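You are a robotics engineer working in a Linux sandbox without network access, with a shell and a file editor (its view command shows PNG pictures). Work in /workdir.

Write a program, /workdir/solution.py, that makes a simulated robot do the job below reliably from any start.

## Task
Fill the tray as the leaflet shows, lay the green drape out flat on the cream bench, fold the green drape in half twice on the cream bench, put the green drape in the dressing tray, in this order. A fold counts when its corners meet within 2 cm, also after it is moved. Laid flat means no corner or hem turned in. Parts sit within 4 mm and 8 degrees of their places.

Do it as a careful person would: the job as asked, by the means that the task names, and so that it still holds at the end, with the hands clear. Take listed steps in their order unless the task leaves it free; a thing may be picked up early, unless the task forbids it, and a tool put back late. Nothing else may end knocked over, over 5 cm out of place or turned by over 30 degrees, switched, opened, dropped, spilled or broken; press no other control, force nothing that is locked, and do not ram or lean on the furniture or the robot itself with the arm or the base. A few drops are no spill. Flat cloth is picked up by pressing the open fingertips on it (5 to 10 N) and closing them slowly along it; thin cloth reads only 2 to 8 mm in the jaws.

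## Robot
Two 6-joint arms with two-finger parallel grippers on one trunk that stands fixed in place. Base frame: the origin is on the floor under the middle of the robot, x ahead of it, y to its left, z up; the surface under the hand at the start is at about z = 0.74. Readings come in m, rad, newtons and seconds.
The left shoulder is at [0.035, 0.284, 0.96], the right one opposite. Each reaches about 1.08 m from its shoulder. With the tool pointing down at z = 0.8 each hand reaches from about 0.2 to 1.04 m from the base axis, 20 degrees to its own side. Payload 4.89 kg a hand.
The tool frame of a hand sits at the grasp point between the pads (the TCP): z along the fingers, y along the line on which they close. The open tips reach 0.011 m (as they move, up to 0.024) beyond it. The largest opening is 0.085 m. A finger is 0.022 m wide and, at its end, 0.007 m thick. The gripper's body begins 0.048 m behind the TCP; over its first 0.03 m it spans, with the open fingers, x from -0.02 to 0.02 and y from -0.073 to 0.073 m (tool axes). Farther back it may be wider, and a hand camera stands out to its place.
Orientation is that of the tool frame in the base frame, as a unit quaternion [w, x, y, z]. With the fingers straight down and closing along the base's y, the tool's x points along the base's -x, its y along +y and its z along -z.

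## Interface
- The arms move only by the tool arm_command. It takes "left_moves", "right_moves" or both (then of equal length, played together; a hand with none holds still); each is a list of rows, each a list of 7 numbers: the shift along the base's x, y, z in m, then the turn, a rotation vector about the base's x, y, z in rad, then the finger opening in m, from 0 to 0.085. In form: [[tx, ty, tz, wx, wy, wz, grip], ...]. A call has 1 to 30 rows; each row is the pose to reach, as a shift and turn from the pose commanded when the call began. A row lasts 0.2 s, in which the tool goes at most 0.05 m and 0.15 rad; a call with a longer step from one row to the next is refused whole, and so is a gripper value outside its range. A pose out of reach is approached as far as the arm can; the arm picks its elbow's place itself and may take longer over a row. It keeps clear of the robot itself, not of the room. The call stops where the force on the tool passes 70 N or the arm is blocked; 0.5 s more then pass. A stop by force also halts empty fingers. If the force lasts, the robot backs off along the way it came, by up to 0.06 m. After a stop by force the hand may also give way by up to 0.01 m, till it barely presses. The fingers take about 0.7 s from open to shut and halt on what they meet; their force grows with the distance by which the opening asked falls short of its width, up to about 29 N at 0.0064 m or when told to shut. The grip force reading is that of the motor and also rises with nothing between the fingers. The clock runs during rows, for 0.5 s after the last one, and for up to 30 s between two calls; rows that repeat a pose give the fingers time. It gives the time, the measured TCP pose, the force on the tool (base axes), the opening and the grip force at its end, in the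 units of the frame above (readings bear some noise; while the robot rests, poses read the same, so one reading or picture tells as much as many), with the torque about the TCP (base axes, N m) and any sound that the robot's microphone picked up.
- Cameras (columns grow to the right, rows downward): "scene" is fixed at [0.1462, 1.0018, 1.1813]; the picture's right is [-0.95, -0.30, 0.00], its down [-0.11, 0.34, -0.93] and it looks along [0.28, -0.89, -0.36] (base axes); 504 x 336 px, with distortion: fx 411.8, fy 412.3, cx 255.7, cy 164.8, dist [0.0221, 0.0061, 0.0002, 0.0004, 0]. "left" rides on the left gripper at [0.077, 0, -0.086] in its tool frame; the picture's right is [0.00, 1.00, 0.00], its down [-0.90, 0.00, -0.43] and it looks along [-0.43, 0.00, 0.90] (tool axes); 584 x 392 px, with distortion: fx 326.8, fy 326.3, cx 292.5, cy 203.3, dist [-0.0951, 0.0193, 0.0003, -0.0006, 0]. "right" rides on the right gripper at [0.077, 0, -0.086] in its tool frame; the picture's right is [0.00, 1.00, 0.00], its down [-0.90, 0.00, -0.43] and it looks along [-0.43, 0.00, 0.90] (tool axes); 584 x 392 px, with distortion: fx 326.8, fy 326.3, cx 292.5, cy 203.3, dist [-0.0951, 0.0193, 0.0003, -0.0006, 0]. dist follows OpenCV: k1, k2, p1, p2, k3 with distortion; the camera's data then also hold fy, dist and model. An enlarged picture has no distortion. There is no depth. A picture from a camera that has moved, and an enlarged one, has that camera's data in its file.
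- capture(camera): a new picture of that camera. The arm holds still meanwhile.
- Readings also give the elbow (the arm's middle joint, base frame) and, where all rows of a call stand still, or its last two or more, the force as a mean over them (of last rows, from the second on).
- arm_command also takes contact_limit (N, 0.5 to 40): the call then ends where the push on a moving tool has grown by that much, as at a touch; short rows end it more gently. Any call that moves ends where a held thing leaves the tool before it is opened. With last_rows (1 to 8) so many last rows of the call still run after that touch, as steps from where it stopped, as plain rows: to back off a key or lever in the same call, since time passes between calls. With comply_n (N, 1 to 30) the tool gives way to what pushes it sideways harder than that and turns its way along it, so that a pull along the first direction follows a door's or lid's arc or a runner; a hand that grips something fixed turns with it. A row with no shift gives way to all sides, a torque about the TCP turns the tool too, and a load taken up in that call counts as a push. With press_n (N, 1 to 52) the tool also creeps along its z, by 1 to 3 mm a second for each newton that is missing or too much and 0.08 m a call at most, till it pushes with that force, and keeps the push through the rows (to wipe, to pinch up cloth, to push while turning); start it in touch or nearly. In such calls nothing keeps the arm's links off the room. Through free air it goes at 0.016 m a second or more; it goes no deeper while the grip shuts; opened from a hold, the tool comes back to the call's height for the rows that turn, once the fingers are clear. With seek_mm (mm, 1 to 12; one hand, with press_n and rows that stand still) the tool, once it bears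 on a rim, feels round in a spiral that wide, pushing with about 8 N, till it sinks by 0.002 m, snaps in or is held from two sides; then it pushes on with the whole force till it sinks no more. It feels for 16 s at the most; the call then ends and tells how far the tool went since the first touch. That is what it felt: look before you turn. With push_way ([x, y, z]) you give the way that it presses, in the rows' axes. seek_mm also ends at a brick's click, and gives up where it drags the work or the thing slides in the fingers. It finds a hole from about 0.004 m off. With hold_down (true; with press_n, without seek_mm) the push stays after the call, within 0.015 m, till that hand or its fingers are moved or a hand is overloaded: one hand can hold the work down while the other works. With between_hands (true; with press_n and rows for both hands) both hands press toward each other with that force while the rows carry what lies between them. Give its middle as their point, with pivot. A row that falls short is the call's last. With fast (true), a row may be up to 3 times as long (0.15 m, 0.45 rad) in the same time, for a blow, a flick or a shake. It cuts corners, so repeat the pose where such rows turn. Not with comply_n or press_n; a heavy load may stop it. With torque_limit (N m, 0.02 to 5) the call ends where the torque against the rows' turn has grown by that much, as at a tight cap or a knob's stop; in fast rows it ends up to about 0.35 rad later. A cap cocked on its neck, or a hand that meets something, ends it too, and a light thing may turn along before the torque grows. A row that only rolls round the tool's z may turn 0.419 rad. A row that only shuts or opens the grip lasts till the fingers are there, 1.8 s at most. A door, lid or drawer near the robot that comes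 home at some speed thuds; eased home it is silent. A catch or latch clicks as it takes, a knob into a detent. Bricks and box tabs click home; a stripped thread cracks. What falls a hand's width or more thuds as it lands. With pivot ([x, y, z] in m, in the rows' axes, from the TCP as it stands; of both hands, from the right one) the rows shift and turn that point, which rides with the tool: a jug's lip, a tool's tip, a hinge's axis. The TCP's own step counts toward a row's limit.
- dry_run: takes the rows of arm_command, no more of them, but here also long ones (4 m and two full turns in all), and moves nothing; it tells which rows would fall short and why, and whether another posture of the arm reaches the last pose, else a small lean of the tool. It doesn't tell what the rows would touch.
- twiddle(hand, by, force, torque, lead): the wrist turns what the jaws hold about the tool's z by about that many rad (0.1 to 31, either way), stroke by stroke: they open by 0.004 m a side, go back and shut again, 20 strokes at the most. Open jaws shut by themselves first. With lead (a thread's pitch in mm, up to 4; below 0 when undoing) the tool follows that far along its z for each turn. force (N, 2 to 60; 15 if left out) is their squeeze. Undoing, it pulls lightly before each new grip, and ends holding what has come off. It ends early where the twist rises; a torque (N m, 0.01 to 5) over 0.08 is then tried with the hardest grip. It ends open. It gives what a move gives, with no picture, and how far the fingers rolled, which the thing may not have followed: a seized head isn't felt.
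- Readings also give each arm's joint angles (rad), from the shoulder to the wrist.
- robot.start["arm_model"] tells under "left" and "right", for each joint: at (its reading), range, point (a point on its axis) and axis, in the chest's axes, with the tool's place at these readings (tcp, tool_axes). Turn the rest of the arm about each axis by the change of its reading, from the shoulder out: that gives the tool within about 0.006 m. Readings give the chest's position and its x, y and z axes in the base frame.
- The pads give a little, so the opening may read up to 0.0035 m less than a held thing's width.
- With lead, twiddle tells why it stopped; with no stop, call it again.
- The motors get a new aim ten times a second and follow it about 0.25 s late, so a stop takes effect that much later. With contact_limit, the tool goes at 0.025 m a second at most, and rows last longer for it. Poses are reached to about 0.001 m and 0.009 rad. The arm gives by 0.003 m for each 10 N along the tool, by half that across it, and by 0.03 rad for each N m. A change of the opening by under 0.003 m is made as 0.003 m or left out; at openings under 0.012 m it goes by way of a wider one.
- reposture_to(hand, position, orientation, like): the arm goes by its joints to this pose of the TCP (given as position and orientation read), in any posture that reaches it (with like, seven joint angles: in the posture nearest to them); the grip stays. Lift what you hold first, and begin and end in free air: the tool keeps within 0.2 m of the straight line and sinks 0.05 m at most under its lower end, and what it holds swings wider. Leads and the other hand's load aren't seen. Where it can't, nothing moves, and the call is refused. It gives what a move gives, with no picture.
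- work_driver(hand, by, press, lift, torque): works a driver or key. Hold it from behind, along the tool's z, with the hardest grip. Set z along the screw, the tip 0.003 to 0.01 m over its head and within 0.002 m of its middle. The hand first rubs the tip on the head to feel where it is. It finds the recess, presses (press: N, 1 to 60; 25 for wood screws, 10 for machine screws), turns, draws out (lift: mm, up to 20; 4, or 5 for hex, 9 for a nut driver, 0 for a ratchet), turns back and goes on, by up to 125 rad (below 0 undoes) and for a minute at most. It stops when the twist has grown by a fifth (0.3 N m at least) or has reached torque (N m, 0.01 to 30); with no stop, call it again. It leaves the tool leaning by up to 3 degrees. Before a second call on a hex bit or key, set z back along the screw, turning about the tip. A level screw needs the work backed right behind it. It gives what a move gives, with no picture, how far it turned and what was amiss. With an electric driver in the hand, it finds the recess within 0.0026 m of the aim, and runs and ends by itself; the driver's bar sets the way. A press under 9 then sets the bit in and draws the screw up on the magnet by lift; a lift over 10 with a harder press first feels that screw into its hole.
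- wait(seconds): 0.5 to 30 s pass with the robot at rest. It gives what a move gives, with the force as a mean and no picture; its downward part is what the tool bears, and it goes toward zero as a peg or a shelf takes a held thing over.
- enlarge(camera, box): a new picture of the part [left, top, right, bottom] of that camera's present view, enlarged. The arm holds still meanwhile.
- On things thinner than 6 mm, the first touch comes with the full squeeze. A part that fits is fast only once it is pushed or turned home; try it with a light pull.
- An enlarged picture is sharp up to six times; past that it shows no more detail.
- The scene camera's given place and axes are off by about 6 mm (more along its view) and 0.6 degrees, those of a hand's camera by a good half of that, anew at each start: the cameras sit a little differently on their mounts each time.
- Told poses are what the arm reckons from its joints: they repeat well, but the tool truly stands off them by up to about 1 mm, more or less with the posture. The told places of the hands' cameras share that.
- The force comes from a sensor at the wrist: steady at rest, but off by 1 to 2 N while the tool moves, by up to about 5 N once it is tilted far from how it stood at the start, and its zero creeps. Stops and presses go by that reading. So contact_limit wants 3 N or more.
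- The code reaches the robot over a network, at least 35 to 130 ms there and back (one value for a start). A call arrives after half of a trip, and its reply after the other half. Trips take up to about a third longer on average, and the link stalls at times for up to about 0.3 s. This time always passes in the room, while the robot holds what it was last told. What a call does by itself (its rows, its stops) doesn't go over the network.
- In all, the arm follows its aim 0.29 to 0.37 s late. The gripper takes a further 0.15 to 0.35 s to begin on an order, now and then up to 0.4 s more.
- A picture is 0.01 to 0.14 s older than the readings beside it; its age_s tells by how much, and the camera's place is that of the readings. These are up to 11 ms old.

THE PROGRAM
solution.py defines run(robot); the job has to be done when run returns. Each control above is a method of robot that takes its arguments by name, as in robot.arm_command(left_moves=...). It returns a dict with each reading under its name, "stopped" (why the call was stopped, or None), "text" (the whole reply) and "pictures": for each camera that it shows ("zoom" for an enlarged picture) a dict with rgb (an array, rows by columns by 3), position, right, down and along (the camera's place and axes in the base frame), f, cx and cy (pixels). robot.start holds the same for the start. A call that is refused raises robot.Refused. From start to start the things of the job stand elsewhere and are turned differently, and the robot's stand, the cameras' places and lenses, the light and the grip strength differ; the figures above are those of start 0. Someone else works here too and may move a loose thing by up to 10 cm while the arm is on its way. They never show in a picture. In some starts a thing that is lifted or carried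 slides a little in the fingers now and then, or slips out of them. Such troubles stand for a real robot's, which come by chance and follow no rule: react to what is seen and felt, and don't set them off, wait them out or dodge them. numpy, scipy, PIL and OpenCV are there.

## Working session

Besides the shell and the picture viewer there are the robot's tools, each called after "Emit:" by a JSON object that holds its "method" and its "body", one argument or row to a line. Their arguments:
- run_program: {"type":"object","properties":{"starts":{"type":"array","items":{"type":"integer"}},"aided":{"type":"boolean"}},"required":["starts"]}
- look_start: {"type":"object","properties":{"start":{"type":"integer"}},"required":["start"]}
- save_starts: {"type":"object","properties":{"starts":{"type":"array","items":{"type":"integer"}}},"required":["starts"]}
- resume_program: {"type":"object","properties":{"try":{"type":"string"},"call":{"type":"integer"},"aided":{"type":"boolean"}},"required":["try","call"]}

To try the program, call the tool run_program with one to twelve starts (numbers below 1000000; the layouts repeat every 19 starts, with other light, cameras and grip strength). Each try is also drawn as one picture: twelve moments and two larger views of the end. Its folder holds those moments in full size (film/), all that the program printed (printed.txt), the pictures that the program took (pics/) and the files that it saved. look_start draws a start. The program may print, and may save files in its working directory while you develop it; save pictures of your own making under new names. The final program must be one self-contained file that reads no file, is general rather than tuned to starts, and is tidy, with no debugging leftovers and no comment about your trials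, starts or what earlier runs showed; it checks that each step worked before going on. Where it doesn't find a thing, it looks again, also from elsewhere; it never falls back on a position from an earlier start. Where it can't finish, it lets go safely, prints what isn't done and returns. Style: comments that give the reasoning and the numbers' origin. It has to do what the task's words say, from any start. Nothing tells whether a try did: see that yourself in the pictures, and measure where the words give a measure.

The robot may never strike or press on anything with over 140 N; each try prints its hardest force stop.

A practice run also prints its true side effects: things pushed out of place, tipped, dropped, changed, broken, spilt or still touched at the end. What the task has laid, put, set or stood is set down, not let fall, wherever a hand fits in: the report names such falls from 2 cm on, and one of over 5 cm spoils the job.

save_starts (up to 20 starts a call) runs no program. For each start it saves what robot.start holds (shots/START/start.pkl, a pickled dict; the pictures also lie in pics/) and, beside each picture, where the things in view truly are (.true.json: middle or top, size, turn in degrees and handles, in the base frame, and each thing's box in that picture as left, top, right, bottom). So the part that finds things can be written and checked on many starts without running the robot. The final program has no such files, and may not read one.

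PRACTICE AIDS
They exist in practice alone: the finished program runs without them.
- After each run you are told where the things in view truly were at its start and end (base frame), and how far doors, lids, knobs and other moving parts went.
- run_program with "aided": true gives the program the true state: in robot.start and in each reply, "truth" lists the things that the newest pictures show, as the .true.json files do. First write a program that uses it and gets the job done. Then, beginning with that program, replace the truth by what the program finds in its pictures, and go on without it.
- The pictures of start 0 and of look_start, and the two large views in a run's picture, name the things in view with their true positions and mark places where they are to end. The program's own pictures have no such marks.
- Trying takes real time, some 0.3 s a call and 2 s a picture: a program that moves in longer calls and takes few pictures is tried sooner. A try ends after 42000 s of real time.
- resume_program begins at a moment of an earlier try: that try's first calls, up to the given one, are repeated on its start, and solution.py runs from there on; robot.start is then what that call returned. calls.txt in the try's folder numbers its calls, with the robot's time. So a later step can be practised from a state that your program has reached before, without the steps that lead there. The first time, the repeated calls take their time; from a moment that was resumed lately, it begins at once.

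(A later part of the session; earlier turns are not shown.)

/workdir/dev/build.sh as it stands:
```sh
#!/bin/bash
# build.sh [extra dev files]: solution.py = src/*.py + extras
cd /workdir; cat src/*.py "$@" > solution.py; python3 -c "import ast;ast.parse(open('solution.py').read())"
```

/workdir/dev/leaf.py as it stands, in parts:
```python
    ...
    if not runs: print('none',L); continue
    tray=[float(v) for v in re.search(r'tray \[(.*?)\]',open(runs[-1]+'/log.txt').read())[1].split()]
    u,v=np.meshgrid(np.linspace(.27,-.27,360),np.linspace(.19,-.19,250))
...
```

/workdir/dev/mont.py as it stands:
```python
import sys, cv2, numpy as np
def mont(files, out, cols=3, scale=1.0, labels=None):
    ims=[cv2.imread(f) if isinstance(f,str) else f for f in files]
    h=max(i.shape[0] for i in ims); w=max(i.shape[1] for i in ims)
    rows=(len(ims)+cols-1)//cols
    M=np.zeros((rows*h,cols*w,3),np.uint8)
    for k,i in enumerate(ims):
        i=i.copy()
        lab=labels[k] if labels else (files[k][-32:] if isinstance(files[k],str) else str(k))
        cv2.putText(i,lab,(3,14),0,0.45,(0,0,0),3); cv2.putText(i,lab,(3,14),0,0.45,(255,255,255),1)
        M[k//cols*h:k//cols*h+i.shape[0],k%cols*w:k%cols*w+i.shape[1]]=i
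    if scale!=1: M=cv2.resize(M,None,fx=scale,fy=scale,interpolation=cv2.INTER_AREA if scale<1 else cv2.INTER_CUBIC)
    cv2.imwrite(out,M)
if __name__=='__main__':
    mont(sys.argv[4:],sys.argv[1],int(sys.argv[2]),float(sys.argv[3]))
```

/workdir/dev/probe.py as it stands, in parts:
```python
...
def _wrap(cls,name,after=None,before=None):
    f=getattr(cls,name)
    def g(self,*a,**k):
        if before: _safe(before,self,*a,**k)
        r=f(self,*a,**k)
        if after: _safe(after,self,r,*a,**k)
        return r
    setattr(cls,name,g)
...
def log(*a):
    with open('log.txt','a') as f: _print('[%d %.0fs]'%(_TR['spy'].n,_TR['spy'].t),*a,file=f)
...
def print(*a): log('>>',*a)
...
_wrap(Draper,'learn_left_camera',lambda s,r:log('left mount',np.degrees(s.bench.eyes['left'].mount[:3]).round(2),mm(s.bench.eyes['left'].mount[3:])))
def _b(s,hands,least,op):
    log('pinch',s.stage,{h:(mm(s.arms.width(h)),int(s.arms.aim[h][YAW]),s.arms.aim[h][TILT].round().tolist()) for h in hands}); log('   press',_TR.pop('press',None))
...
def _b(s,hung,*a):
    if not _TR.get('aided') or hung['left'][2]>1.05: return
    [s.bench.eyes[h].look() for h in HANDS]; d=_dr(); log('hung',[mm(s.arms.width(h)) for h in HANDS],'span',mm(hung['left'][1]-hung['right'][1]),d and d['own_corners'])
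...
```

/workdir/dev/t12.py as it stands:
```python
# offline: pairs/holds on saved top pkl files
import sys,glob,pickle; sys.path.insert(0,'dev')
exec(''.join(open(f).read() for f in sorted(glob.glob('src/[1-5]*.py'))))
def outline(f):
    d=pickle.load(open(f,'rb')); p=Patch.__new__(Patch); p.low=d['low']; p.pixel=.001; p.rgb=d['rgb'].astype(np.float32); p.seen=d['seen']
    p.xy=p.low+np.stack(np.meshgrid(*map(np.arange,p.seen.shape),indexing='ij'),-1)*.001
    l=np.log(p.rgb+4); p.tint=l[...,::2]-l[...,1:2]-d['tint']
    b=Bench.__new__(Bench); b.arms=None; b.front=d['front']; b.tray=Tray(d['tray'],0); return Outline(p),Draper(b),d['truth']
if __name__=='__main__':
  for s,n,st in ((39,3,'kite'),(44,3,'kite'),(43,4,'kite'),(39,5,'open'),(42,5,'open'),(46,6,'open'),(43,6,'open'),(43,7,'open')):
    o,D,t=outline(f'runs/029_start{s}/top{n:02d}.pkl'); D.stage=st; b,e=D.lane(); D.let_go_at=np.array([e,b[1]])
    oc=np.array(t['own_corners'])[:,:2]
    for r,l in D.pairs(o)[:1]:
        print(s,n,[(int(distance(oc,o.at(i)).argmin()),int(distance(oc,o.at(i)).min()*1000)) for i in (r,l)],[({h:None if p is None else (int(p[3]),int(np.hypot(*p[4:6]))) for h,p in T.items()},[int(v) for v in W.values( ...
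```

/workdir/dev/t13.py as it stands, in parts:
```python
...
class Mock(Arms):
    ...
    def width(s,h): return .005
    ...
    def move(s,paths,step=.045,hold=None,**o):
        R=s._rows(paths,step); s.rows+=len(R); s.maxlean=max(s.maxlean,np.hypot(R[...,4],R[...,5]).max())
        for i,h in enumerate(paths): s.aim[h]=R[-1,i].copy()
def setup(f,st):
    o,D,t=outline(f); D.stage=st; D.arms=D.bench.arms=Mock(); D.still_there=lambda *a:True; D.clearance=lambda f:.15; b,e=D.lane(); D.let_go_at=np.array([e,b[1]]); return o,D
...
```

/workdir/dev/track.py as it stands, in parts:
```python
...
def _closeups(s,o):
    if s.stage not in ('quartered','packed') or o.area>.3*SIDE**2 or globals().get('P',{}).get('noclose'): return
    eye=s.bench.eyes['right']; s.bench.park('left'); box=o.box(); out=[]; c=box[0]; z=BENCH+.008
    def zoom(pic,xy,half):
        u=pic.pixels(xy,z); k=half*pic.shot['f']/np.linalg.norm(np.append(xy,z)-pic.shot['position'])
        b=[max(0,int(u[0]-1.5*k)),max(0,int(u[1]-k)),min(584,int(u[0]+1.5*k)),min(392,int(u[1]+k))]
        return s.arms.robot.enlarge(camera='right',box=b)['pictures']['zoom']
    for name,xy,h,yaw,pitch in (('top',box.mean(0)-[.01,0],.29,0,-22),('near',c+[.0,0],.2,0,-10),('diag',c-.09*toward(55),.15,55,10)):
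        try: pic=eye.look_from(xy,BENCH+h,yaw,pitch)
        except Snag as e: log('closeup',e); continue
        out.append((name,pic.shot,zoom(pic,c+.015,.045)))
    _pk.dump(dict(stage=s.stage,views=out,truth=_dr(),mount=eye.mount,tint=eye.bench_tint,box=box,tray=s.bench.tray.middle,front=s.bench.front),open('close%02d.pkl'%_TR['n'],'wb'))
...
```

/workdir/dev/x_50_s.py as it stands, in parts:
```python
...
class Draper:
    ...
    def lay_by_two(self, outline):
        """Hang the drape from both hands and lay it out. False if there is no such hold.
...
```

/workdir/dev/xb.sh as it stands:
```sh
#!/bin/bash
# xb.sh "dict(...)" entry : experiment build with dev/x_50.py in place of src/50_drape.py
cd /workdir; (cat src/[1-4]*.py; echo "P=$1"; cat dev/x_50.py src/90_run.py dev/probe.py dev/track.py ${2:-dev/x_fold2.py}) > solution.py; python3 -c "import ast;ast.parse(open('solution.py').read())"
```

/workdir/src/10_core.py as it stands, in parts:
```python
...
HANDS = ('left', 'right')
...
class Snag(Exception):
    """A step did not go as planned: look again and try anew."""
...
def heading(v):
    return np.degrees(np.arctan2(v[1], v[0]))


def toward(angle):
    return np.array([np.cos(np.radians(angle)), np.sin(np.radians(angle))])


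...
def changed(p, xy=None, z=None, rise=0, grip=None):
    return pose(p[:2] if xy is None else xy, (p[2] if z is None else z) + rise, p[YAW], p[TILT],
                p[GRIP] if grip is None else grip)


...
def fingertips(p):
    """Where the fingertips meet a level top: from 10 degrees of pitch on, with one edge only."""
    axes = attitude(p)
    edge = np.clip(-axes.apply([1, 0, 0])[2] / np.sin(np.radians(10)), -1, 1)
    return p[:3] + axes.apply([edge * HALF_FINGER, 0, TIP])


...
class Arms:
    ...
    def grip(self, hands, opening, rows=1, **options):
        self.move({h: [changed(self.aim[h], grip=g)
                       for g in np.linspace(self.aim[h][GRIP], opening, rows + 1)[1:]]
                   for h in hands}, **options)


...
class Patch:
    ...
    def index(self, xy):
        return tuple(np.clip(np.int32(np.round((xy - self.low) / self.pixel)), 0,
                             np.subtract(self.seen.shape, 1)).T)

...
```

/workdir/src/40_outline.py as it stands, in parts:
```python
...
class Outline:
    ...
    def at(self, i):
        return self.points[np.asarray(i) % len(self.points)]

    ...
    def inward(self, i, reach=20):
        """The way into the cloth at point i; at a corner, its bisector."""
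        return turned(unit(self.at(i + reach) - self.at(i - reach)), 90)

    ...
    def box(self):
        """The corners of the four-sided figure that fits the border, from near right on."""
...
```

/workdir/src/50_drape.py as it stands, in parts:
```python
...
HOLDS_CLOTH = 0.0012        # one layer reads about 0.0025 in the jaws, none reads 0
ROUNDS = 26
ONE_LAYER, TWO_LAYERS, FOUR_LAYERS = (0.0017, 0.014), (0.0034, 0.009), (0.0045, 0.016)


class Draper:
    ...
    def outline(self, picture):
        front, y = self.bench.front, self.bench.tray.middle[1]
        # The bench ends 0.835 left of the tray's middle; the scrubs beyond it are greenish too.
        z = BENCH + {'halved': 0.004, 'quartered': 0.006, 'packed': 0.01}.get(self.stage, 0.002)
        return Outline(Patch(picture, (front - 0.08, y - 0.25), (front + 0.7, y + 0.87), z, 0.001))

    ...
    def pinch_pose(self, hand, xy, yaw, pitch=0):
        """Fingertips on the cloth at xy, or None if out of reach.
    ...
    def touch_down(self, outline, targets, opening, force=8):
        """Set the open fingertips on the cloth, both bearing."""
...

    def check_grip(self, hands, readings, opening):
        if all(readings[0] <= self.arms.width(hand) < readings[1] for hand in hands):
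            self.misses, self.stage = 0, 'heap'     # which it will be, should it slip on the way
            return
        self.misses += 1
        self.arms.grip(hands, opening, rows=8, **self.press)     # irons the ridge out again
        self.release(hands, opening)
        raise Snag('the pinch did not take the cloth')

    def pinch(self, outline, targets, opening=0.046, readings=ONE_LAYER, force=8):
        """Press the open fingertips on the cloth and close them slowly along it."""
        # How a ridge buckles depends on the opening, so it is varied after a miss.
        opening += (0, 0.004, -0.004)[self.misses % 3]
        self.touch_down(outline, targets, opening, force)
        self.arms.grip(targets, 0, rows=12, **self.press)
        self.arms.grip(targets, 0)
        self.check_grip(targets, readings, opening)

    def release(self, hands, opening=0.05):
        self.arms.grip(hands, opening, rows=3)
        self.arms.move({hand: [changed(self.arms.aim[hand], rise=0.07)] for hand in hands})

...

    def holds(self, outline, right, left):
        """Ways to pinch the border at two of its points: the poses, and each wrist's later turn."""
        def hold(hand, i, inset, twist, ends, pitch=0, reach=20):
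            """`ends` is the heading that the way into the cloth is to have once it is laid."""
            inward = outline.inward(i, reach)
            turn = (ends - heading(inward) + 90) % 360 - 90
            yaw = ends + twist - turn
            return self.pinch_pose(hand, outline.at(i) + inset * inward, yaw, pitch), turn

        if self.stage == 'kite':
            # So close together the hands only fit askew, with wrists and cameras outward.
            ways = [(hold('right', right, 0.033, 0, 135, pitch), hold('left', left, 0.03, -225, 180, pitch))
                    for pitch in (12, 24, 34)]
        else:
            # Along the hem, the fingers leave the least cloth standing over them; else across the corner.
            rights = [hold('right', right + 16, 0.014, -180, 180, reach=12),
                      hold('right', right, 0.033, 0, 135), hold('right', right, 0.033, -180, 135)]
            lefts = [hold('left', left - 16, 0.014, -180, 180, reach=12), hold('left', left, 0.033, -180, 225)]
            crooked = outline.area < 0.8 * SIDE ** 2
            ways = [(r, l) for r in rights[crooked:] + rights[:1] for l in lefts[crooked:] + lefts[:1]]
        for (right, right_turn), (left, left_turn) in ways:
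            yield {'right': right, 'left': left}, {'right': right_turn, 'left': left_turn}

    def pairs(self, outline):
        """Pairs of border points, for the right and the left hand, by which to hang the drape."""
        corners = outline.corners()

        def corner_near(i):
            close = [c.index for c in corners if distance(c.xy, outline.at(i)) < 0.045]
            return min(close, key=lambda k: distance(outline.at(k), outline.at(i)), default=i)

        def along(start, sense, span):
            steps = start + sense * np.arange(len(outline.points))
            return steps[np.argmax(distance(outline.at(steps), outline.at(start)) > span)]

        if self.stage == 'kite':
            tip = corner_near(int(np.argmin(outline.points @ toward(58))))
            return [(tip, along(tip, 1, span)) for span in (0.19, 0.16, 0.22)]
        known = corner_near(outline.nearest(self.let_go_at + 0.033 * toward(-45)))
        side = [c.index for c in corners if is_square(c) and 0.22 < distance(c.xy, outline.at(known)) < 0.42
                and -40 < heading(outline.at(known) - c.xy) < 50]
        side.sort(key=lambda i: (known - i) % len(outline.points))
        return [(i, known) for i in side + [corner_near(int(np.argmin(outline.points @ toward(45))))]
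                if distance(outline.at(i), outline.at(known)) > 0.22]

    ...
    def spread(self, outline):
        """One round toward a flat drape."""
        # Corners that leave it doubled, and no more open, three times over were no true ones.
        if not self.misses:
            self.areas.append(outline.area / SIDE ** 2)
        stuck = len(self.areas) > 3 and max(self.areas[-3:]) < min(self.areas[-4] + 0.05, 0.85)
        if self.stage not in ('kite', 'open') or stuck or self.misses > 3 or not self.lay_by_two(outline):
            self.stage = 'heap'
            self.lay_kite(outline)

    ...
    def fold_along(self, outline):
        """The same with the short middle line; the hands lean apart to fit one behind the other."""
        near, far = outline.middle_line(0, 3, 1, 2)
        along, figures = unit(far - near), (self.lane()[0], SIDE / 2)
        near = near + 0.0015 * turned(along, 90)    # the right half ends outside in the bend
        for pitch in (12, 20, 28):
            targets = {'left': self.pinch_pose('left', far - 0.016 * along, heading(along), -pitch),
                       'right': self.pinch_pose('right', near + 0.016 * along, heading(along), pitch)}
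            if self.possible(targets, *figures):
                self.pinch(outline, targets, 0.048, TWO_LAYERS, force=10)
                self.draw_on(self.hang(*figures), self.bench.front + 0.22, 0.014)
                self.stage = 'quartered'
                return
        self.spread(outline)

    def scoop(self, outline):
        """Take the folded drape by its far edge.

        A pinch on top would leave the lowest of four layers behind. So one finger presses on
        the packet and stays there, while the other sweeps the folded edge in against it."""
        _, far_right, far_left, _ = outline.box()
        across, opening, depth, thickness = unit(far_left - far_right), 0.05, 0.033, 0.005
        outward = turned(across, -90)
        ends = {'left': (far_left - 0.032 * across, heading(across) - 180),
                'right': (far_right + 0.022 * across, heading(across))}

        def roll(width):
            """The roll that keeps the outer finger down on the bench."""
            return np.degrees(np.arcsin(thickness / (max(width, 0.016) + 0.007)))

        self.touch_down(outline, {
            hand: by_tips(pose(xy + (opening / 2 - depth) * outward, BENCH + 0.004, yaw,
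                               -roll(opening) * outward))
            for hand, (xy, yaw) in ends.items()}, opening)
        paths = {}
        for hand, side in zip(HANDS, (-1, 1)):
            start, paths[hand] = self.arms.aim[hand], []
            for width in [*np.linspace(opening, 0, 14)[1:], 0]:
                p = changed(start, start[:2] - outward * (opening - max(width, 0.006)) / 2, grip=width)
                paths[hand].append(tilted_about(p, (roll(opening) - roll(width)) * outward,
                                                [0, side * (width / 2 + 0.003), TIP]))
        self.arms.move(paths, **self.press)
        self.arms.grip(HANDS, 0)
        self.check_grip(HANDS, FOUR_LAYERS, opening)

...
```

View /workdir/out/a.png

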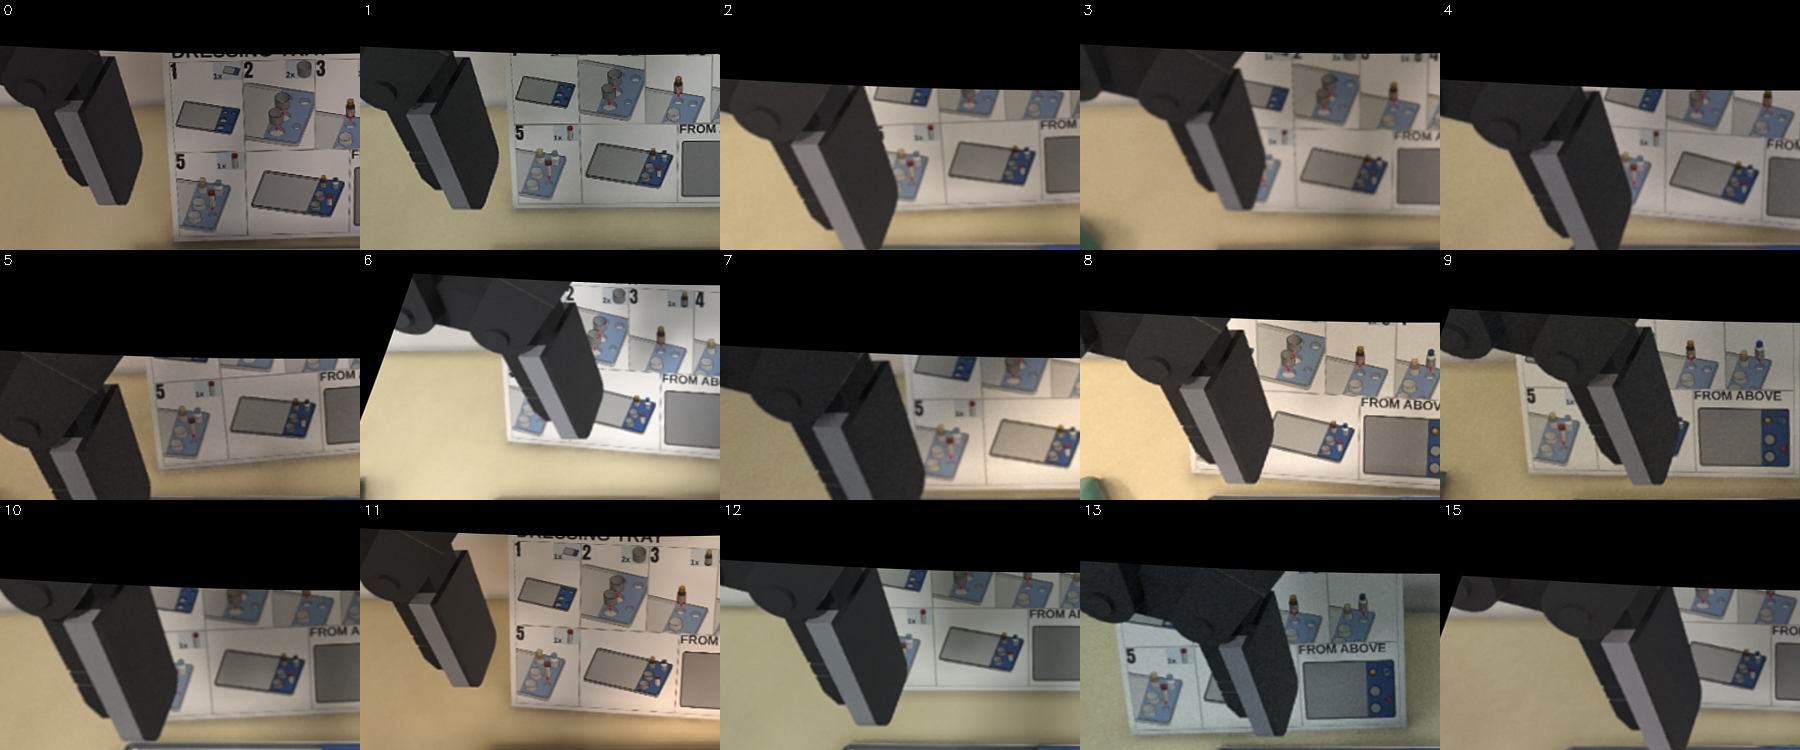

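```bash
cd /workdir; cp -r src dev/src_032; python3 - <<'E'
s=open('src/50_drape.py').read()
def rep(a,b):
    global s
    assert s.count(a)==1,(s.count(a),a)
    s=s.replace(a,b)
rep("""ROUNDS = 26
ONE_LAYER, TWO_LAYERS, FOUR_LAYERS = (0.0017, 0.014), (0.0034, 0.009), (0.0045, 0.016)
""","""ROUNDS = 100
# Openings that mean a sound grip. Less is a layer short; more is a ridge jammed crosswise.
ONE_LAYER, TWO_LAYERS, FOUR_LAYERS = (0.0017, 0.014), (0.0034, 0.01), (0.0036, 0.016)
""")
rep("""    def check_grip(self, hands, readings, opening):
        if all(readings[0] <= self.arms.width(hand) < readings[1] for hand in hands):
            self.misses, self.stage = 0, 'heap'     # which it will be, should it slip on the way
            return
        self.misses += 1
        self.arms.grip(hands, opening, rows=8, **self.press)     # irons the ridge out again
        self.release(hands, opening)
        raise Snag('the pinch did not take the cloth')

    def pinch(self, outline, targets, opening=0.046, readings=ONE_LAYER, force=8):
        \"\"\"Press the open fingertips on the cloth and close them slowly along it.\"\"\"
        # How a ridge buckles depends on the opening, so it is varied after a miss.
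        opening += (0, 0.004, -0.004)[self.misses % 3]
        self.touch_down(outline, targets, opening, force)
        self.arms.grip(targets, 0, rows=12, **self.press)
        self.arms.grip(targets, 0)
        self.check_grip(targets, readings, opening)
""","""    def check_grip(self, hands, readings):
        self.arms.grip(hands, 0)
        if all(readings[0] <= self.arms.width(hand) < readings[1] for hand in hands):
            self.misses, self.stage = 0, 'heap'     # which it will be, should it slip on the way
            return
        self.misses += 1
        self.arms.move({hand: [changed(self.arms.aim[hand], rise=0.004)] for hand in hands})
        self.release(hands)
        raise Snag('the pinch did not take the cloth')

    def pinch(self, outline, targets, opening=0.046):
        \"\"\"Press the open fingertips on the cloth and close them slowly along it.\"\"\"
        # How a ridge buckles depends on the opening, so it is varied after a miss.
        self.touch_down(outline, targets, opening + (0, 0.004, -0.004)[self.misses % 3])
        self.arms.grip(targets, 0, rows=12, **self.press)
        self.check_grip(targets, ONE_LAYER)

    def pinch_double(self, outline, targets):
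        \"\"\"In one stroke the under layer stays low and drops out. So a short one arches both first.\"\"\"
        aim = self.arms.aim
        self.touch_down(outline, targets, 0.038, force=10)
        self.arms.grip(HANDS, 0.016, rows=6, **self.press)
        self.arms.move({h: [changed(aim[h], rise=0.007), changed(aim[h], rise=0.007, grip=0.049)]
                        for h in HANDS})
        self.arms.move({h: [aim[h]] * 5 for h in HANDS}, **self.press)
        self.arms.grip(HANDS, 0, rows=12, **self.press)
        self.check_grip(HANDS, TWO_LAYERS)
        # Lifted slowly, the fingers have time to follow the ridge as its foot narrows.
        for rise, step in ((0.009, 0.0015), (0.015, 0.004)):
            self.arms.move({h: [changed(aim[h], rise=rise)] for h in HANDS}, step, HOLDS_CLOTH)
""")
a=s.index("    def holds(self"); b=s.index("    def pairs(self")
s=s[:a]+'''    def holds(self, outline, right, left):
        """Ways to pinch the border at two of its points: the poses, and each wrist's later turn.

        The cloth buckles best along its weave, so the fingers close along a hem or square to it
        where they can, and only else across the corner."""
        def hold(hand, i, inset, ends, yaw, pitch=0, inward=None):
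            """`ends` is the heading of the way into the cloth once it is laid; `yaw`, the hand's then."""
            way = outline.inward(i, 20 if inset > 0.02 else 12)
            turn = (ends - heading(way if inward is None else inward) + 90) % 360 - 90
            return self.pinch_pose(hand, outline.at(i) + inset * way, yaw - turn, pitch), turn

        if self.stage == 'kite':
            # The hands stand close together, so their wrists lean apart. The tip shows the weave.
            tip = outline.inward(right)
            ways = [(hold('right', right - 16, 0.016, 135, 90, pitch, tip),
                     hold('left', left, 0.034, 135, 90, -pitch, tip)) for pitch in (12, 22)]
            ways += [(hold('right', right, 0.033, 135, 135, pitch), hold('left', left, 0.03, 180, -45, pitch))
                     for pitch in (12, 24, 34)]
        else:
            rights = [hold('right', right + 16, 0.014, 180, 0), hold('right', right, 0.033, 135, 135),
                      hold('right', right, 0.033, 135, -45)]
            lefts = [hold('left', left - 16, 0.014, 180, 0), hold('left', left, 0.033, 225, 45)]
            ways = [(r, l) for r in rights for l in lefts]
        first = (0, 0, 2, 3)[self.misses % 4]       # two misses speak against that way
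        for (right, right_turn), (left, left_turn) in ways[first:] + ways[:first]:
            yield {'right': right, 'left': left}, {'right': right_turn, 'left': left_turn}

'''+s[b:]
rep("""        stuck = len(self.areas) > 3 and max(self.areas[-3:]) < min(self.areas[-4] + 0.05, 0.85)
""","""        stuck = len(self.areas) > 3 and max(self.areas[-3:]) < min(self.areas[-4] + 0.05, 0.85)
        stuck |= len(self.areas) > 1 and self.areas[-1] < 0.4       # two corners are caught up
""")
rep("self.pinch(outline, targets, 0.048, TWO_LAYERS, force=10)","self.pinch_double(outline, targets)")
rep("""        A pinch on top would leave the lowest of four layers behind. So one finger presses on
        the packet and stays there, while the other sweeps the folded edge in against it.\"\"\"""",
"""        A pinch on top would leave the lowest of four layers behind. So one finger presses on
        the packet, hard enough to hold all four, while the other turns the edge up against it.\"\"\"""")
rep("""            \"\"\"The roll that keeps the outer finger down on the bench.\"\"\"
            return np.degrees(np.arcsin(thickness / (max(width, 0.016) + 0.007)))
""","""            \"\"\"The outer finger slides on the bench up to the edge, and rises 6 mm as it pushes it.\"\"\"
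            lower = thickness - 0.006 * np.clip((depth - 0.001 - width) / 0.009, 0, 1)
            return np.degrees(np.arcsin(lower / (max(width, 0.016) + 0.007)))
""")
rep("for hand, (xy, yaw) in ends.items()}, opening)","for hand, (xy, yaw) in ends.items()}, opening, force=14)")
rep("""        self.arms.grip(HANDS, 0)
        self.check_grip(HANDS, FOUR_LAYERS, opening)""","""        self.check_grip(HANDS, FOUR_LAYERS)""")
open('src/50_drape.py','w').write(s)
p=open('dev/probe.py').read()
p=p.replace("def _b(s,hands,least,op):","def _b(s,hands,least):")
open('dev/probe.py','w').write(p)
E
cat dev/t13.py | head -60; cat dev/x_dry.py
```

```text
# mock robot: catches Python errors in the cloth moves
exec(open('dev/t12.py').read().split("if __name__")[0])
class Mock(Arms):
    def __init__(s): s.aim={'left':pose((.5,.5),1.05,grip=.08),'right':pose((.5,-.3),1.05,grip=.08)}; s.rows=0; s.maxlean=0
    def width(s,h): return .005
    def load(s,h): return np.zeros((2,3))
    def can(s,paths):
        try: s._rows(paths,.3,.8); return True
        except Snag: return False
    def move(s,paths,step=.045,hold=None,**o):
        R=s._rows(paths,step); s.rows+=len(R); s.maxlean=max(s.maxlean,np.hypot(R[...,4],R[...,5]).max())
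        for i,h in enumerate(paths): s.aim[h]=R[-1,i].copy()
def setup(f,st):
    o,D,t=outline(f); D.stage=st; D.arms=D.bench.arms=Mock(); D.still_there=lambda *a:True; D.clearance=lambda f:.15; b,e=D.lane(); D.let_go_at=np.array([e,b[1]]); return o,D
if __name__=='__main__':
  for s,n,st,fn in ((43,2,'heap','lay_kite'),(44,2,'heap','lay_kite'),(43,4,'kite','lay_by_two'),(43,6,'open','lay_by_two'),(43,7,'open','lay_by_two'),(43,8,'open','fold_across'),(43,11,'open','fold_along'),(43,13,'open','pack')):
    o,D=setup(f'runs/029_start{s}/top{n:02d}.pkl',st); r=getattr(D,fn)(o); print(s,n,fn,r,D.stage,D.arms.rows,int(D.arms.maxlean),{h:a.round(2).tolist() for h,a in D.arms.aim.items()})


def _run(robot):
    bench = Bench(robot); bench.tray=Tray(np.array([0.7252,-0.2243]),-0.71); bench.front=0.449
    d = Draper(bench); r=robot._r
    for front in (.349,.449,.549):
      for ty in (-.324,-.224,-.124):
        bench.tray=Tray(np.array([front+.274,ty]),0); bench.front=front
        y=ty+.27+.01; out=[]
        for ry,p in ((180,0),(180,5),(180,10),(0,0),(0,8)):
            T={'left':by_tips(pose((front+.035+.017,y),BENCH+.004,0,(p,4))),'right':by_tips(pose((front+.035+.175,y),BENCH+.004,ry,(-p,4)))}
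            try:
                paths=d.approach(T,.05)
                for hand,path in d.hang_paths(T,d.lane()[0],SIDE).items(): paths[hand]+=[tips_at(hand,q) for q in path]
                rows=d.arms._rows(paths,.3,.8); t=r.dry_run(**d.arms._relative(paths,rows))['text']
                m=re.search(r'row (\d+): ([^;]*)',t)
                out.append('ok' if 'short' not in t else '%s/%d %s'%(m[1],len(rows),m[2][-18:]) if m else t[:60])
            except Exception as e: out.append(repr(e)[:30])
        log(front,ty,out)
```

```bash
cd /workdir; python3 - <<'E'
t=open('dev/track.py').read()
t=t.replace("(('top',box.mean(0)-[.01,0],.29,0,-22),('near',c+[.0,0],.2,0,-10),('diag',c-.09*toward(55),.15,55,10))","(('top',box.mean(0)-[.01,0],.29,0,-22),('diag',c-.09*toward(55),.15,55,10),('low',c-.15*toward(55),.16,55,3))")
open('dev/track.py','w').write(t)
open('dev/batchA.py','w').write('''

ROUNDS=28
def _a(s,o):
    if s.stage=='packed': s.stage='heap'
_wrap(Draper,'view',_a)
''')
E
head -20 dev/t12.py; python3 dev/t13.py
```

```text
# offline: pairs/holds on saved top pkl files
import sys,glob,pickle; sys.path.insert(0,'dev')
exec(''.join(open(f).read() for f in sorted(glob.glob('src/[1-5]*.py'))))
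def outline(f):
    d=pickle.load(open(f,'rb')); p=Patch.__new__(Patch); p.low=d['low']; p.pixel=.001; p.rgb=d['rgb'].astype(np.float32); p.seen=d['seen']
    p.xy=p.low+np.stack(np.meshgrid(*map(np.arange,p.seen.shape),indexing='ij'),-1)*.001
    l=np.log(p.rgb+4); p.tint=l[...,::2]-l[...,1:2]-d['tint']
    b=Bench.__new__(Bench); b.arms=None; b.front=d['front']; b.tray=Tray(d['tray'],0); return Outline(p),Draper(b),d['truth']
if __name__=='__main__':
  for s,n,st in ((39,3,'kite'),(44,3,'kite'),(43,4,'kite'),(39,5,'open'),(42,5,'open'),(46,6,'open'),(43,6,'open'),(43,7,'open')):
    o,D,t=outline(f'runs/029_start{s}/top{n:02d}.pkl'); D.stage=st; b,e=D.lane(); D.let_go_at=np.array([e,b[1]])
    oc=np.array(t['own_corners'])[:,:2]
    for r,l in D.pairs(o)[:1]:
        print(s,n,[(int(distance(oc,o.at(i)).argmin()),int(distance(oc,o.at(i)).min()*1000)) for i in (r,l)],[({h:None if p is None else (int(p[3]),int(np.hypot(*p[4:6]))) for h,p in T.items()},[int(v) for v in W.values()]) for T,W in D.holds(o,r,l)][:2])
43 2 lay_kite None kite 105 16 {'left': [0.93, 0.43, 0.84, -122.0, 0.0, 0.0, 0.05], 'right': [0.5, -0.3, 1.05, 0.0, 0.0, 0.0, 0.08]}
44 2 lay_kite None kite 99 0 {'left': [0.73, 0.53, 0.84, -122.0, 0.0, 0.0, 0.05], 'right': [0.5, -0.3, 1.05, 0.0, 0.0, 0.0, 0.08]}
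43 4 lay_by_two True open 147 20 {'left': [0.94, 0.35, 0.85, 90.0, -0.0, -12.0, 0.05], 'right': [0.94, -0.02, 0.85, 90.0, 10.9, 17.03, 0.05]}
43 6 lay_by_two True open 118 28 {'left': [0.94, 0.33, 0.85, 45.0, 17.68, 17.68, 0.05], 'right': [0.93, -0.01, 0.85, 0.0, 14.5, 6.77, 0.05]}
43 7 lay_by_two True open 116 27 {'left': [0.94, 0.33, 0.85, 45.0, 16.97, 16.97, 0.05], 'right': [0.93, -0.01, 0.85, 0.0, 14.5, 6.77, 0.05]}
43 8 fold_across None halved 80 0 {'left': [0.77, 0.34, 0.84, -90.0, 0.0, 0.0, 0.05], 'right': [0.77, -0.01, 0.84, 90.0, 0.0, 0.0, 0.05]}
43 11 fold_along None quartered 107 12 {'left': [0.77, 0.13, 0.85, 90.65, 0.14, -12.0, 0.05], 'right': [0.77, -0.01, 0.85, 90.65, -0.14, 12.0, 0.05]}
43 13 pack None packed 84 26 {'left': [0.89, -0.14, 0.85, -90.0, 22.39, -13.42, 0.06], 'right': [0.89, -0.29, 0.85, 90.0, 2.49, -0.0, 0.06]}
```

```bash
cd /workdir; cat > dev/t22.py <<'E'
exec(open('dev/t13.py').read().split("if __name__=='__main__':\n  for s,n,st,fn")[0])
from mont import mont
ims=[];labs=[]
for d in sorted(glob.glob('runs/032*')):
    for l in open(d+'/log.txt'):
        m=re.search(r"VIEW (\d+) (kite|open) area ([\d.]+)",l)
        if not m or not(.37<float(m[3])<.85) or m[2]!=sys.argv[1]: continue
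        o,D=setup(f'{d}/top{int(m[1]):02d}.pkl',m[2]); got={}
        D.pinch=lambda o,t,*a:(got.update(t),1/0)
        try: D.lay_by_two(o)
        except ZeroDivisionError: pass
        im=o.patch.rgb[:,:,::-1].astype(np.uint8).copy()
        for h,p in got.items():
            c=fingertips(p)[:2]
            for sgn in(-1,1):
                q=[c+sgn*a*toward(p[3]+90)+b*toward(p[3]) for a,b in((.023,-.011),(.03,-.011),(.03,.011),(.023,.011))]
                cv2.polylines(im,[np.int32([o.patch.index(x)[::-1] for x in q])],True,(0,255,255) if h=='right' else (255,255,0),2)
        ims.append(cv2.resize(im[60:560,420:1020][::-1,::-1],None,fx=.48,fy=.48,interpolation=cv2.INTER_AREA)); labs.append(d[14:]+':'+m[1]+' '+str([int(np.hypot(*p[4:6])) for p in got.values()]))
mont(ims[:30],'out/a.png',6,1,labs)
E
python3 dev/t22.py kite
```

```text
(no output)
```

View /workdir/out/a.png

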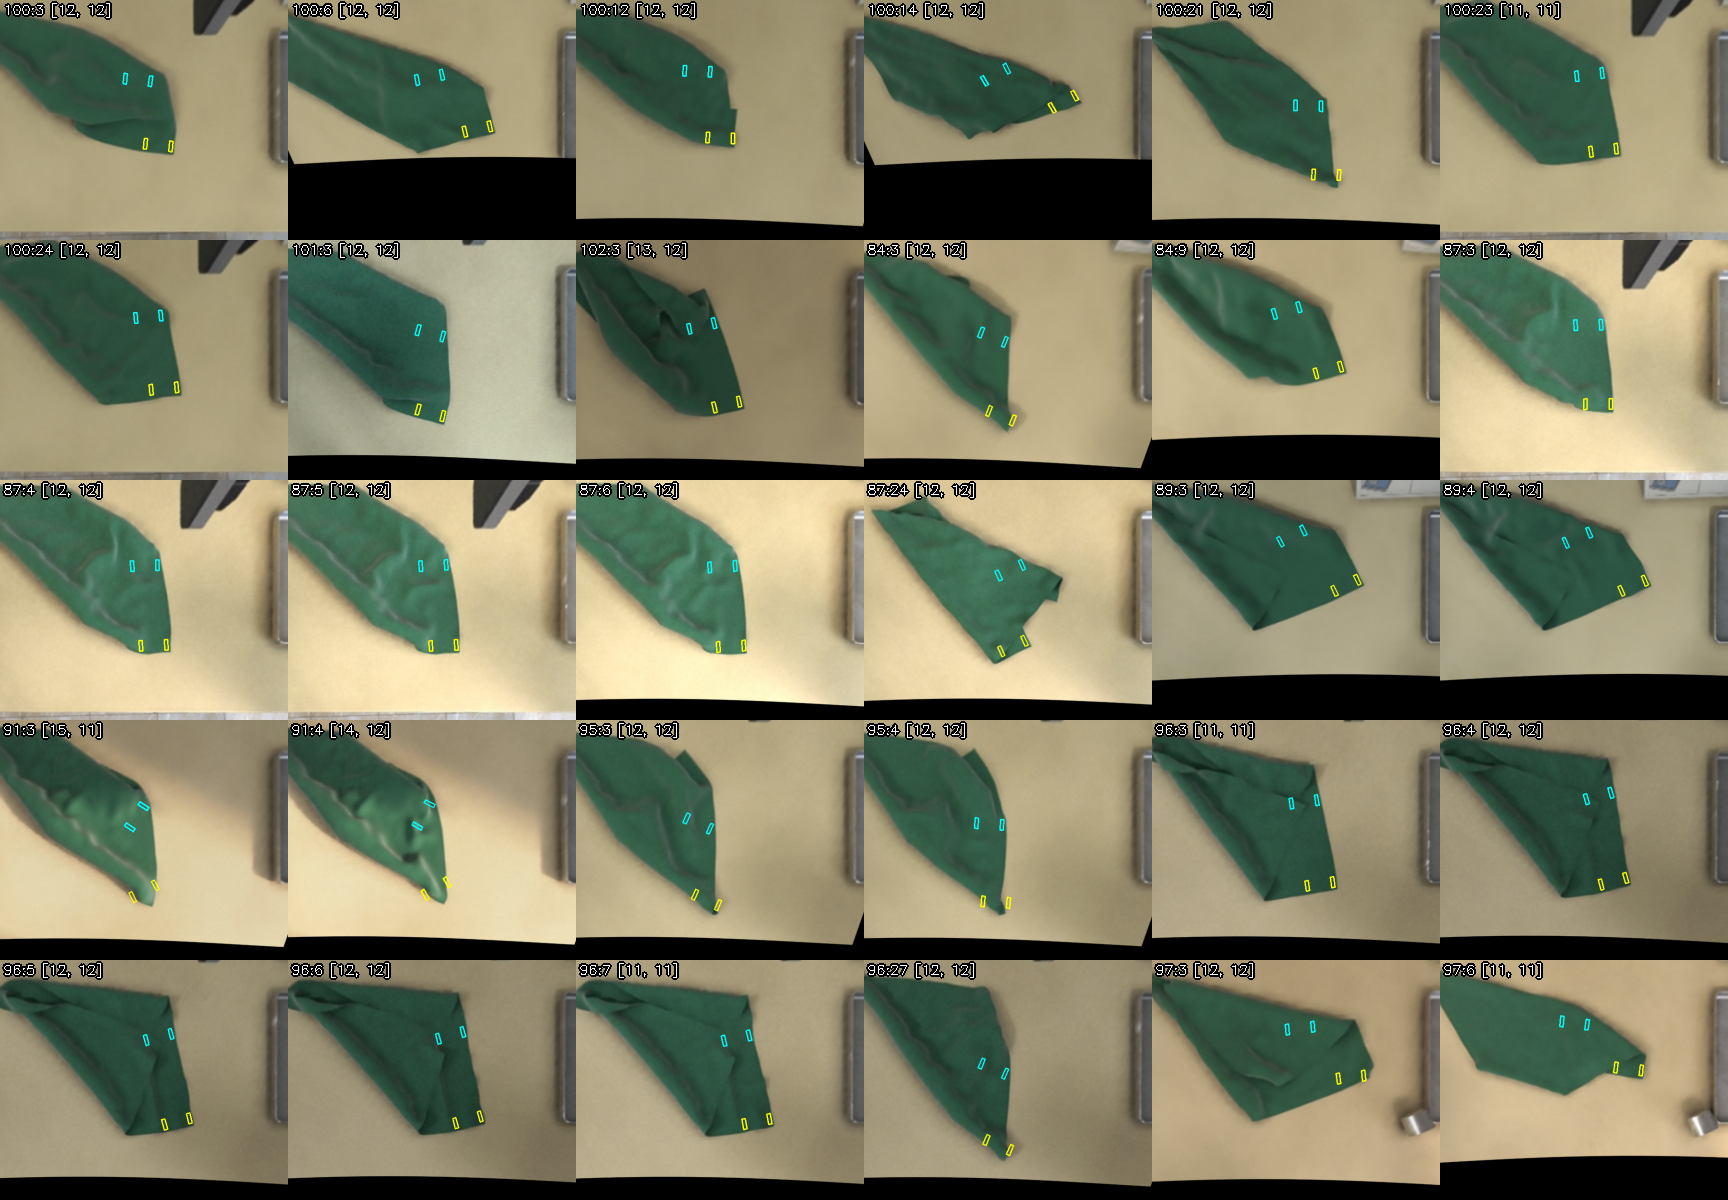

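```bash
cd /workdir; python3 - <<'E'
s=open('src/50_drape.py').read()
def rep(a,b):
    global s
    assert s.count(a)==1,(s.count(a),a)
    s=s.replace(a,b)
rep("""            # The hands stand close together, so their wrists lean apart. The tip shows the weave.
            tip = outline.inward(right)
            ways = [(hold('right', right - 16, 0.016, 135, 90, pitch, tip),
                     hold('left', left, 0.034, 135, 90, -pitch, tip)) for pitch in (12, 22)]
""","""            # The hands stand close, so their wrists lean apart. The hem at the tip shows the weave.
            weave = outline.inward(right + 22)
            ways = [(hold('right', right - 18, 0.017, 180, 90, pitch, weave),
                     hold('left', left, 0.036, 180, 90, -pitch, weave)) for pitch in (12, 22)]
""")
open('src/50_drape.py','w').write(s)
E
python3 dev/t13.py | cut -c1-60; dev/build.sh dev/probe.py dev/track.py dev/batchA.py; python3 -c "exec(open('solution.py').read()); print=_print; print(ROUNDS)"
```

```text
43 2 lay_kite None kite 105 16 {'left': [0.93, 0.43, 0.84, -
44 2 lay_kite None kite 99 0 {'left': [0.73, 0.53, 0.84, -12
43 4 lay_by_two True open 148 20 {'left': [0.94, 0.35, 0.85,
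43 6 lay_by_two True open 118 28 {'left': [0.94, 0.33, 0.85,
43 7 lay_by_two True open 116 27 {'left': [0.94, 0.33, 0.85,
43 8 fold_across None halved 80 0 {'left': [0.77, 0.34, 0.84
43 11 fold_along None quartered 107 12 {'left': [0.77, 0.13,
43 13 pack None packed 84 26 {'left': [0.89, -0.14, 0.85, -9
28
```

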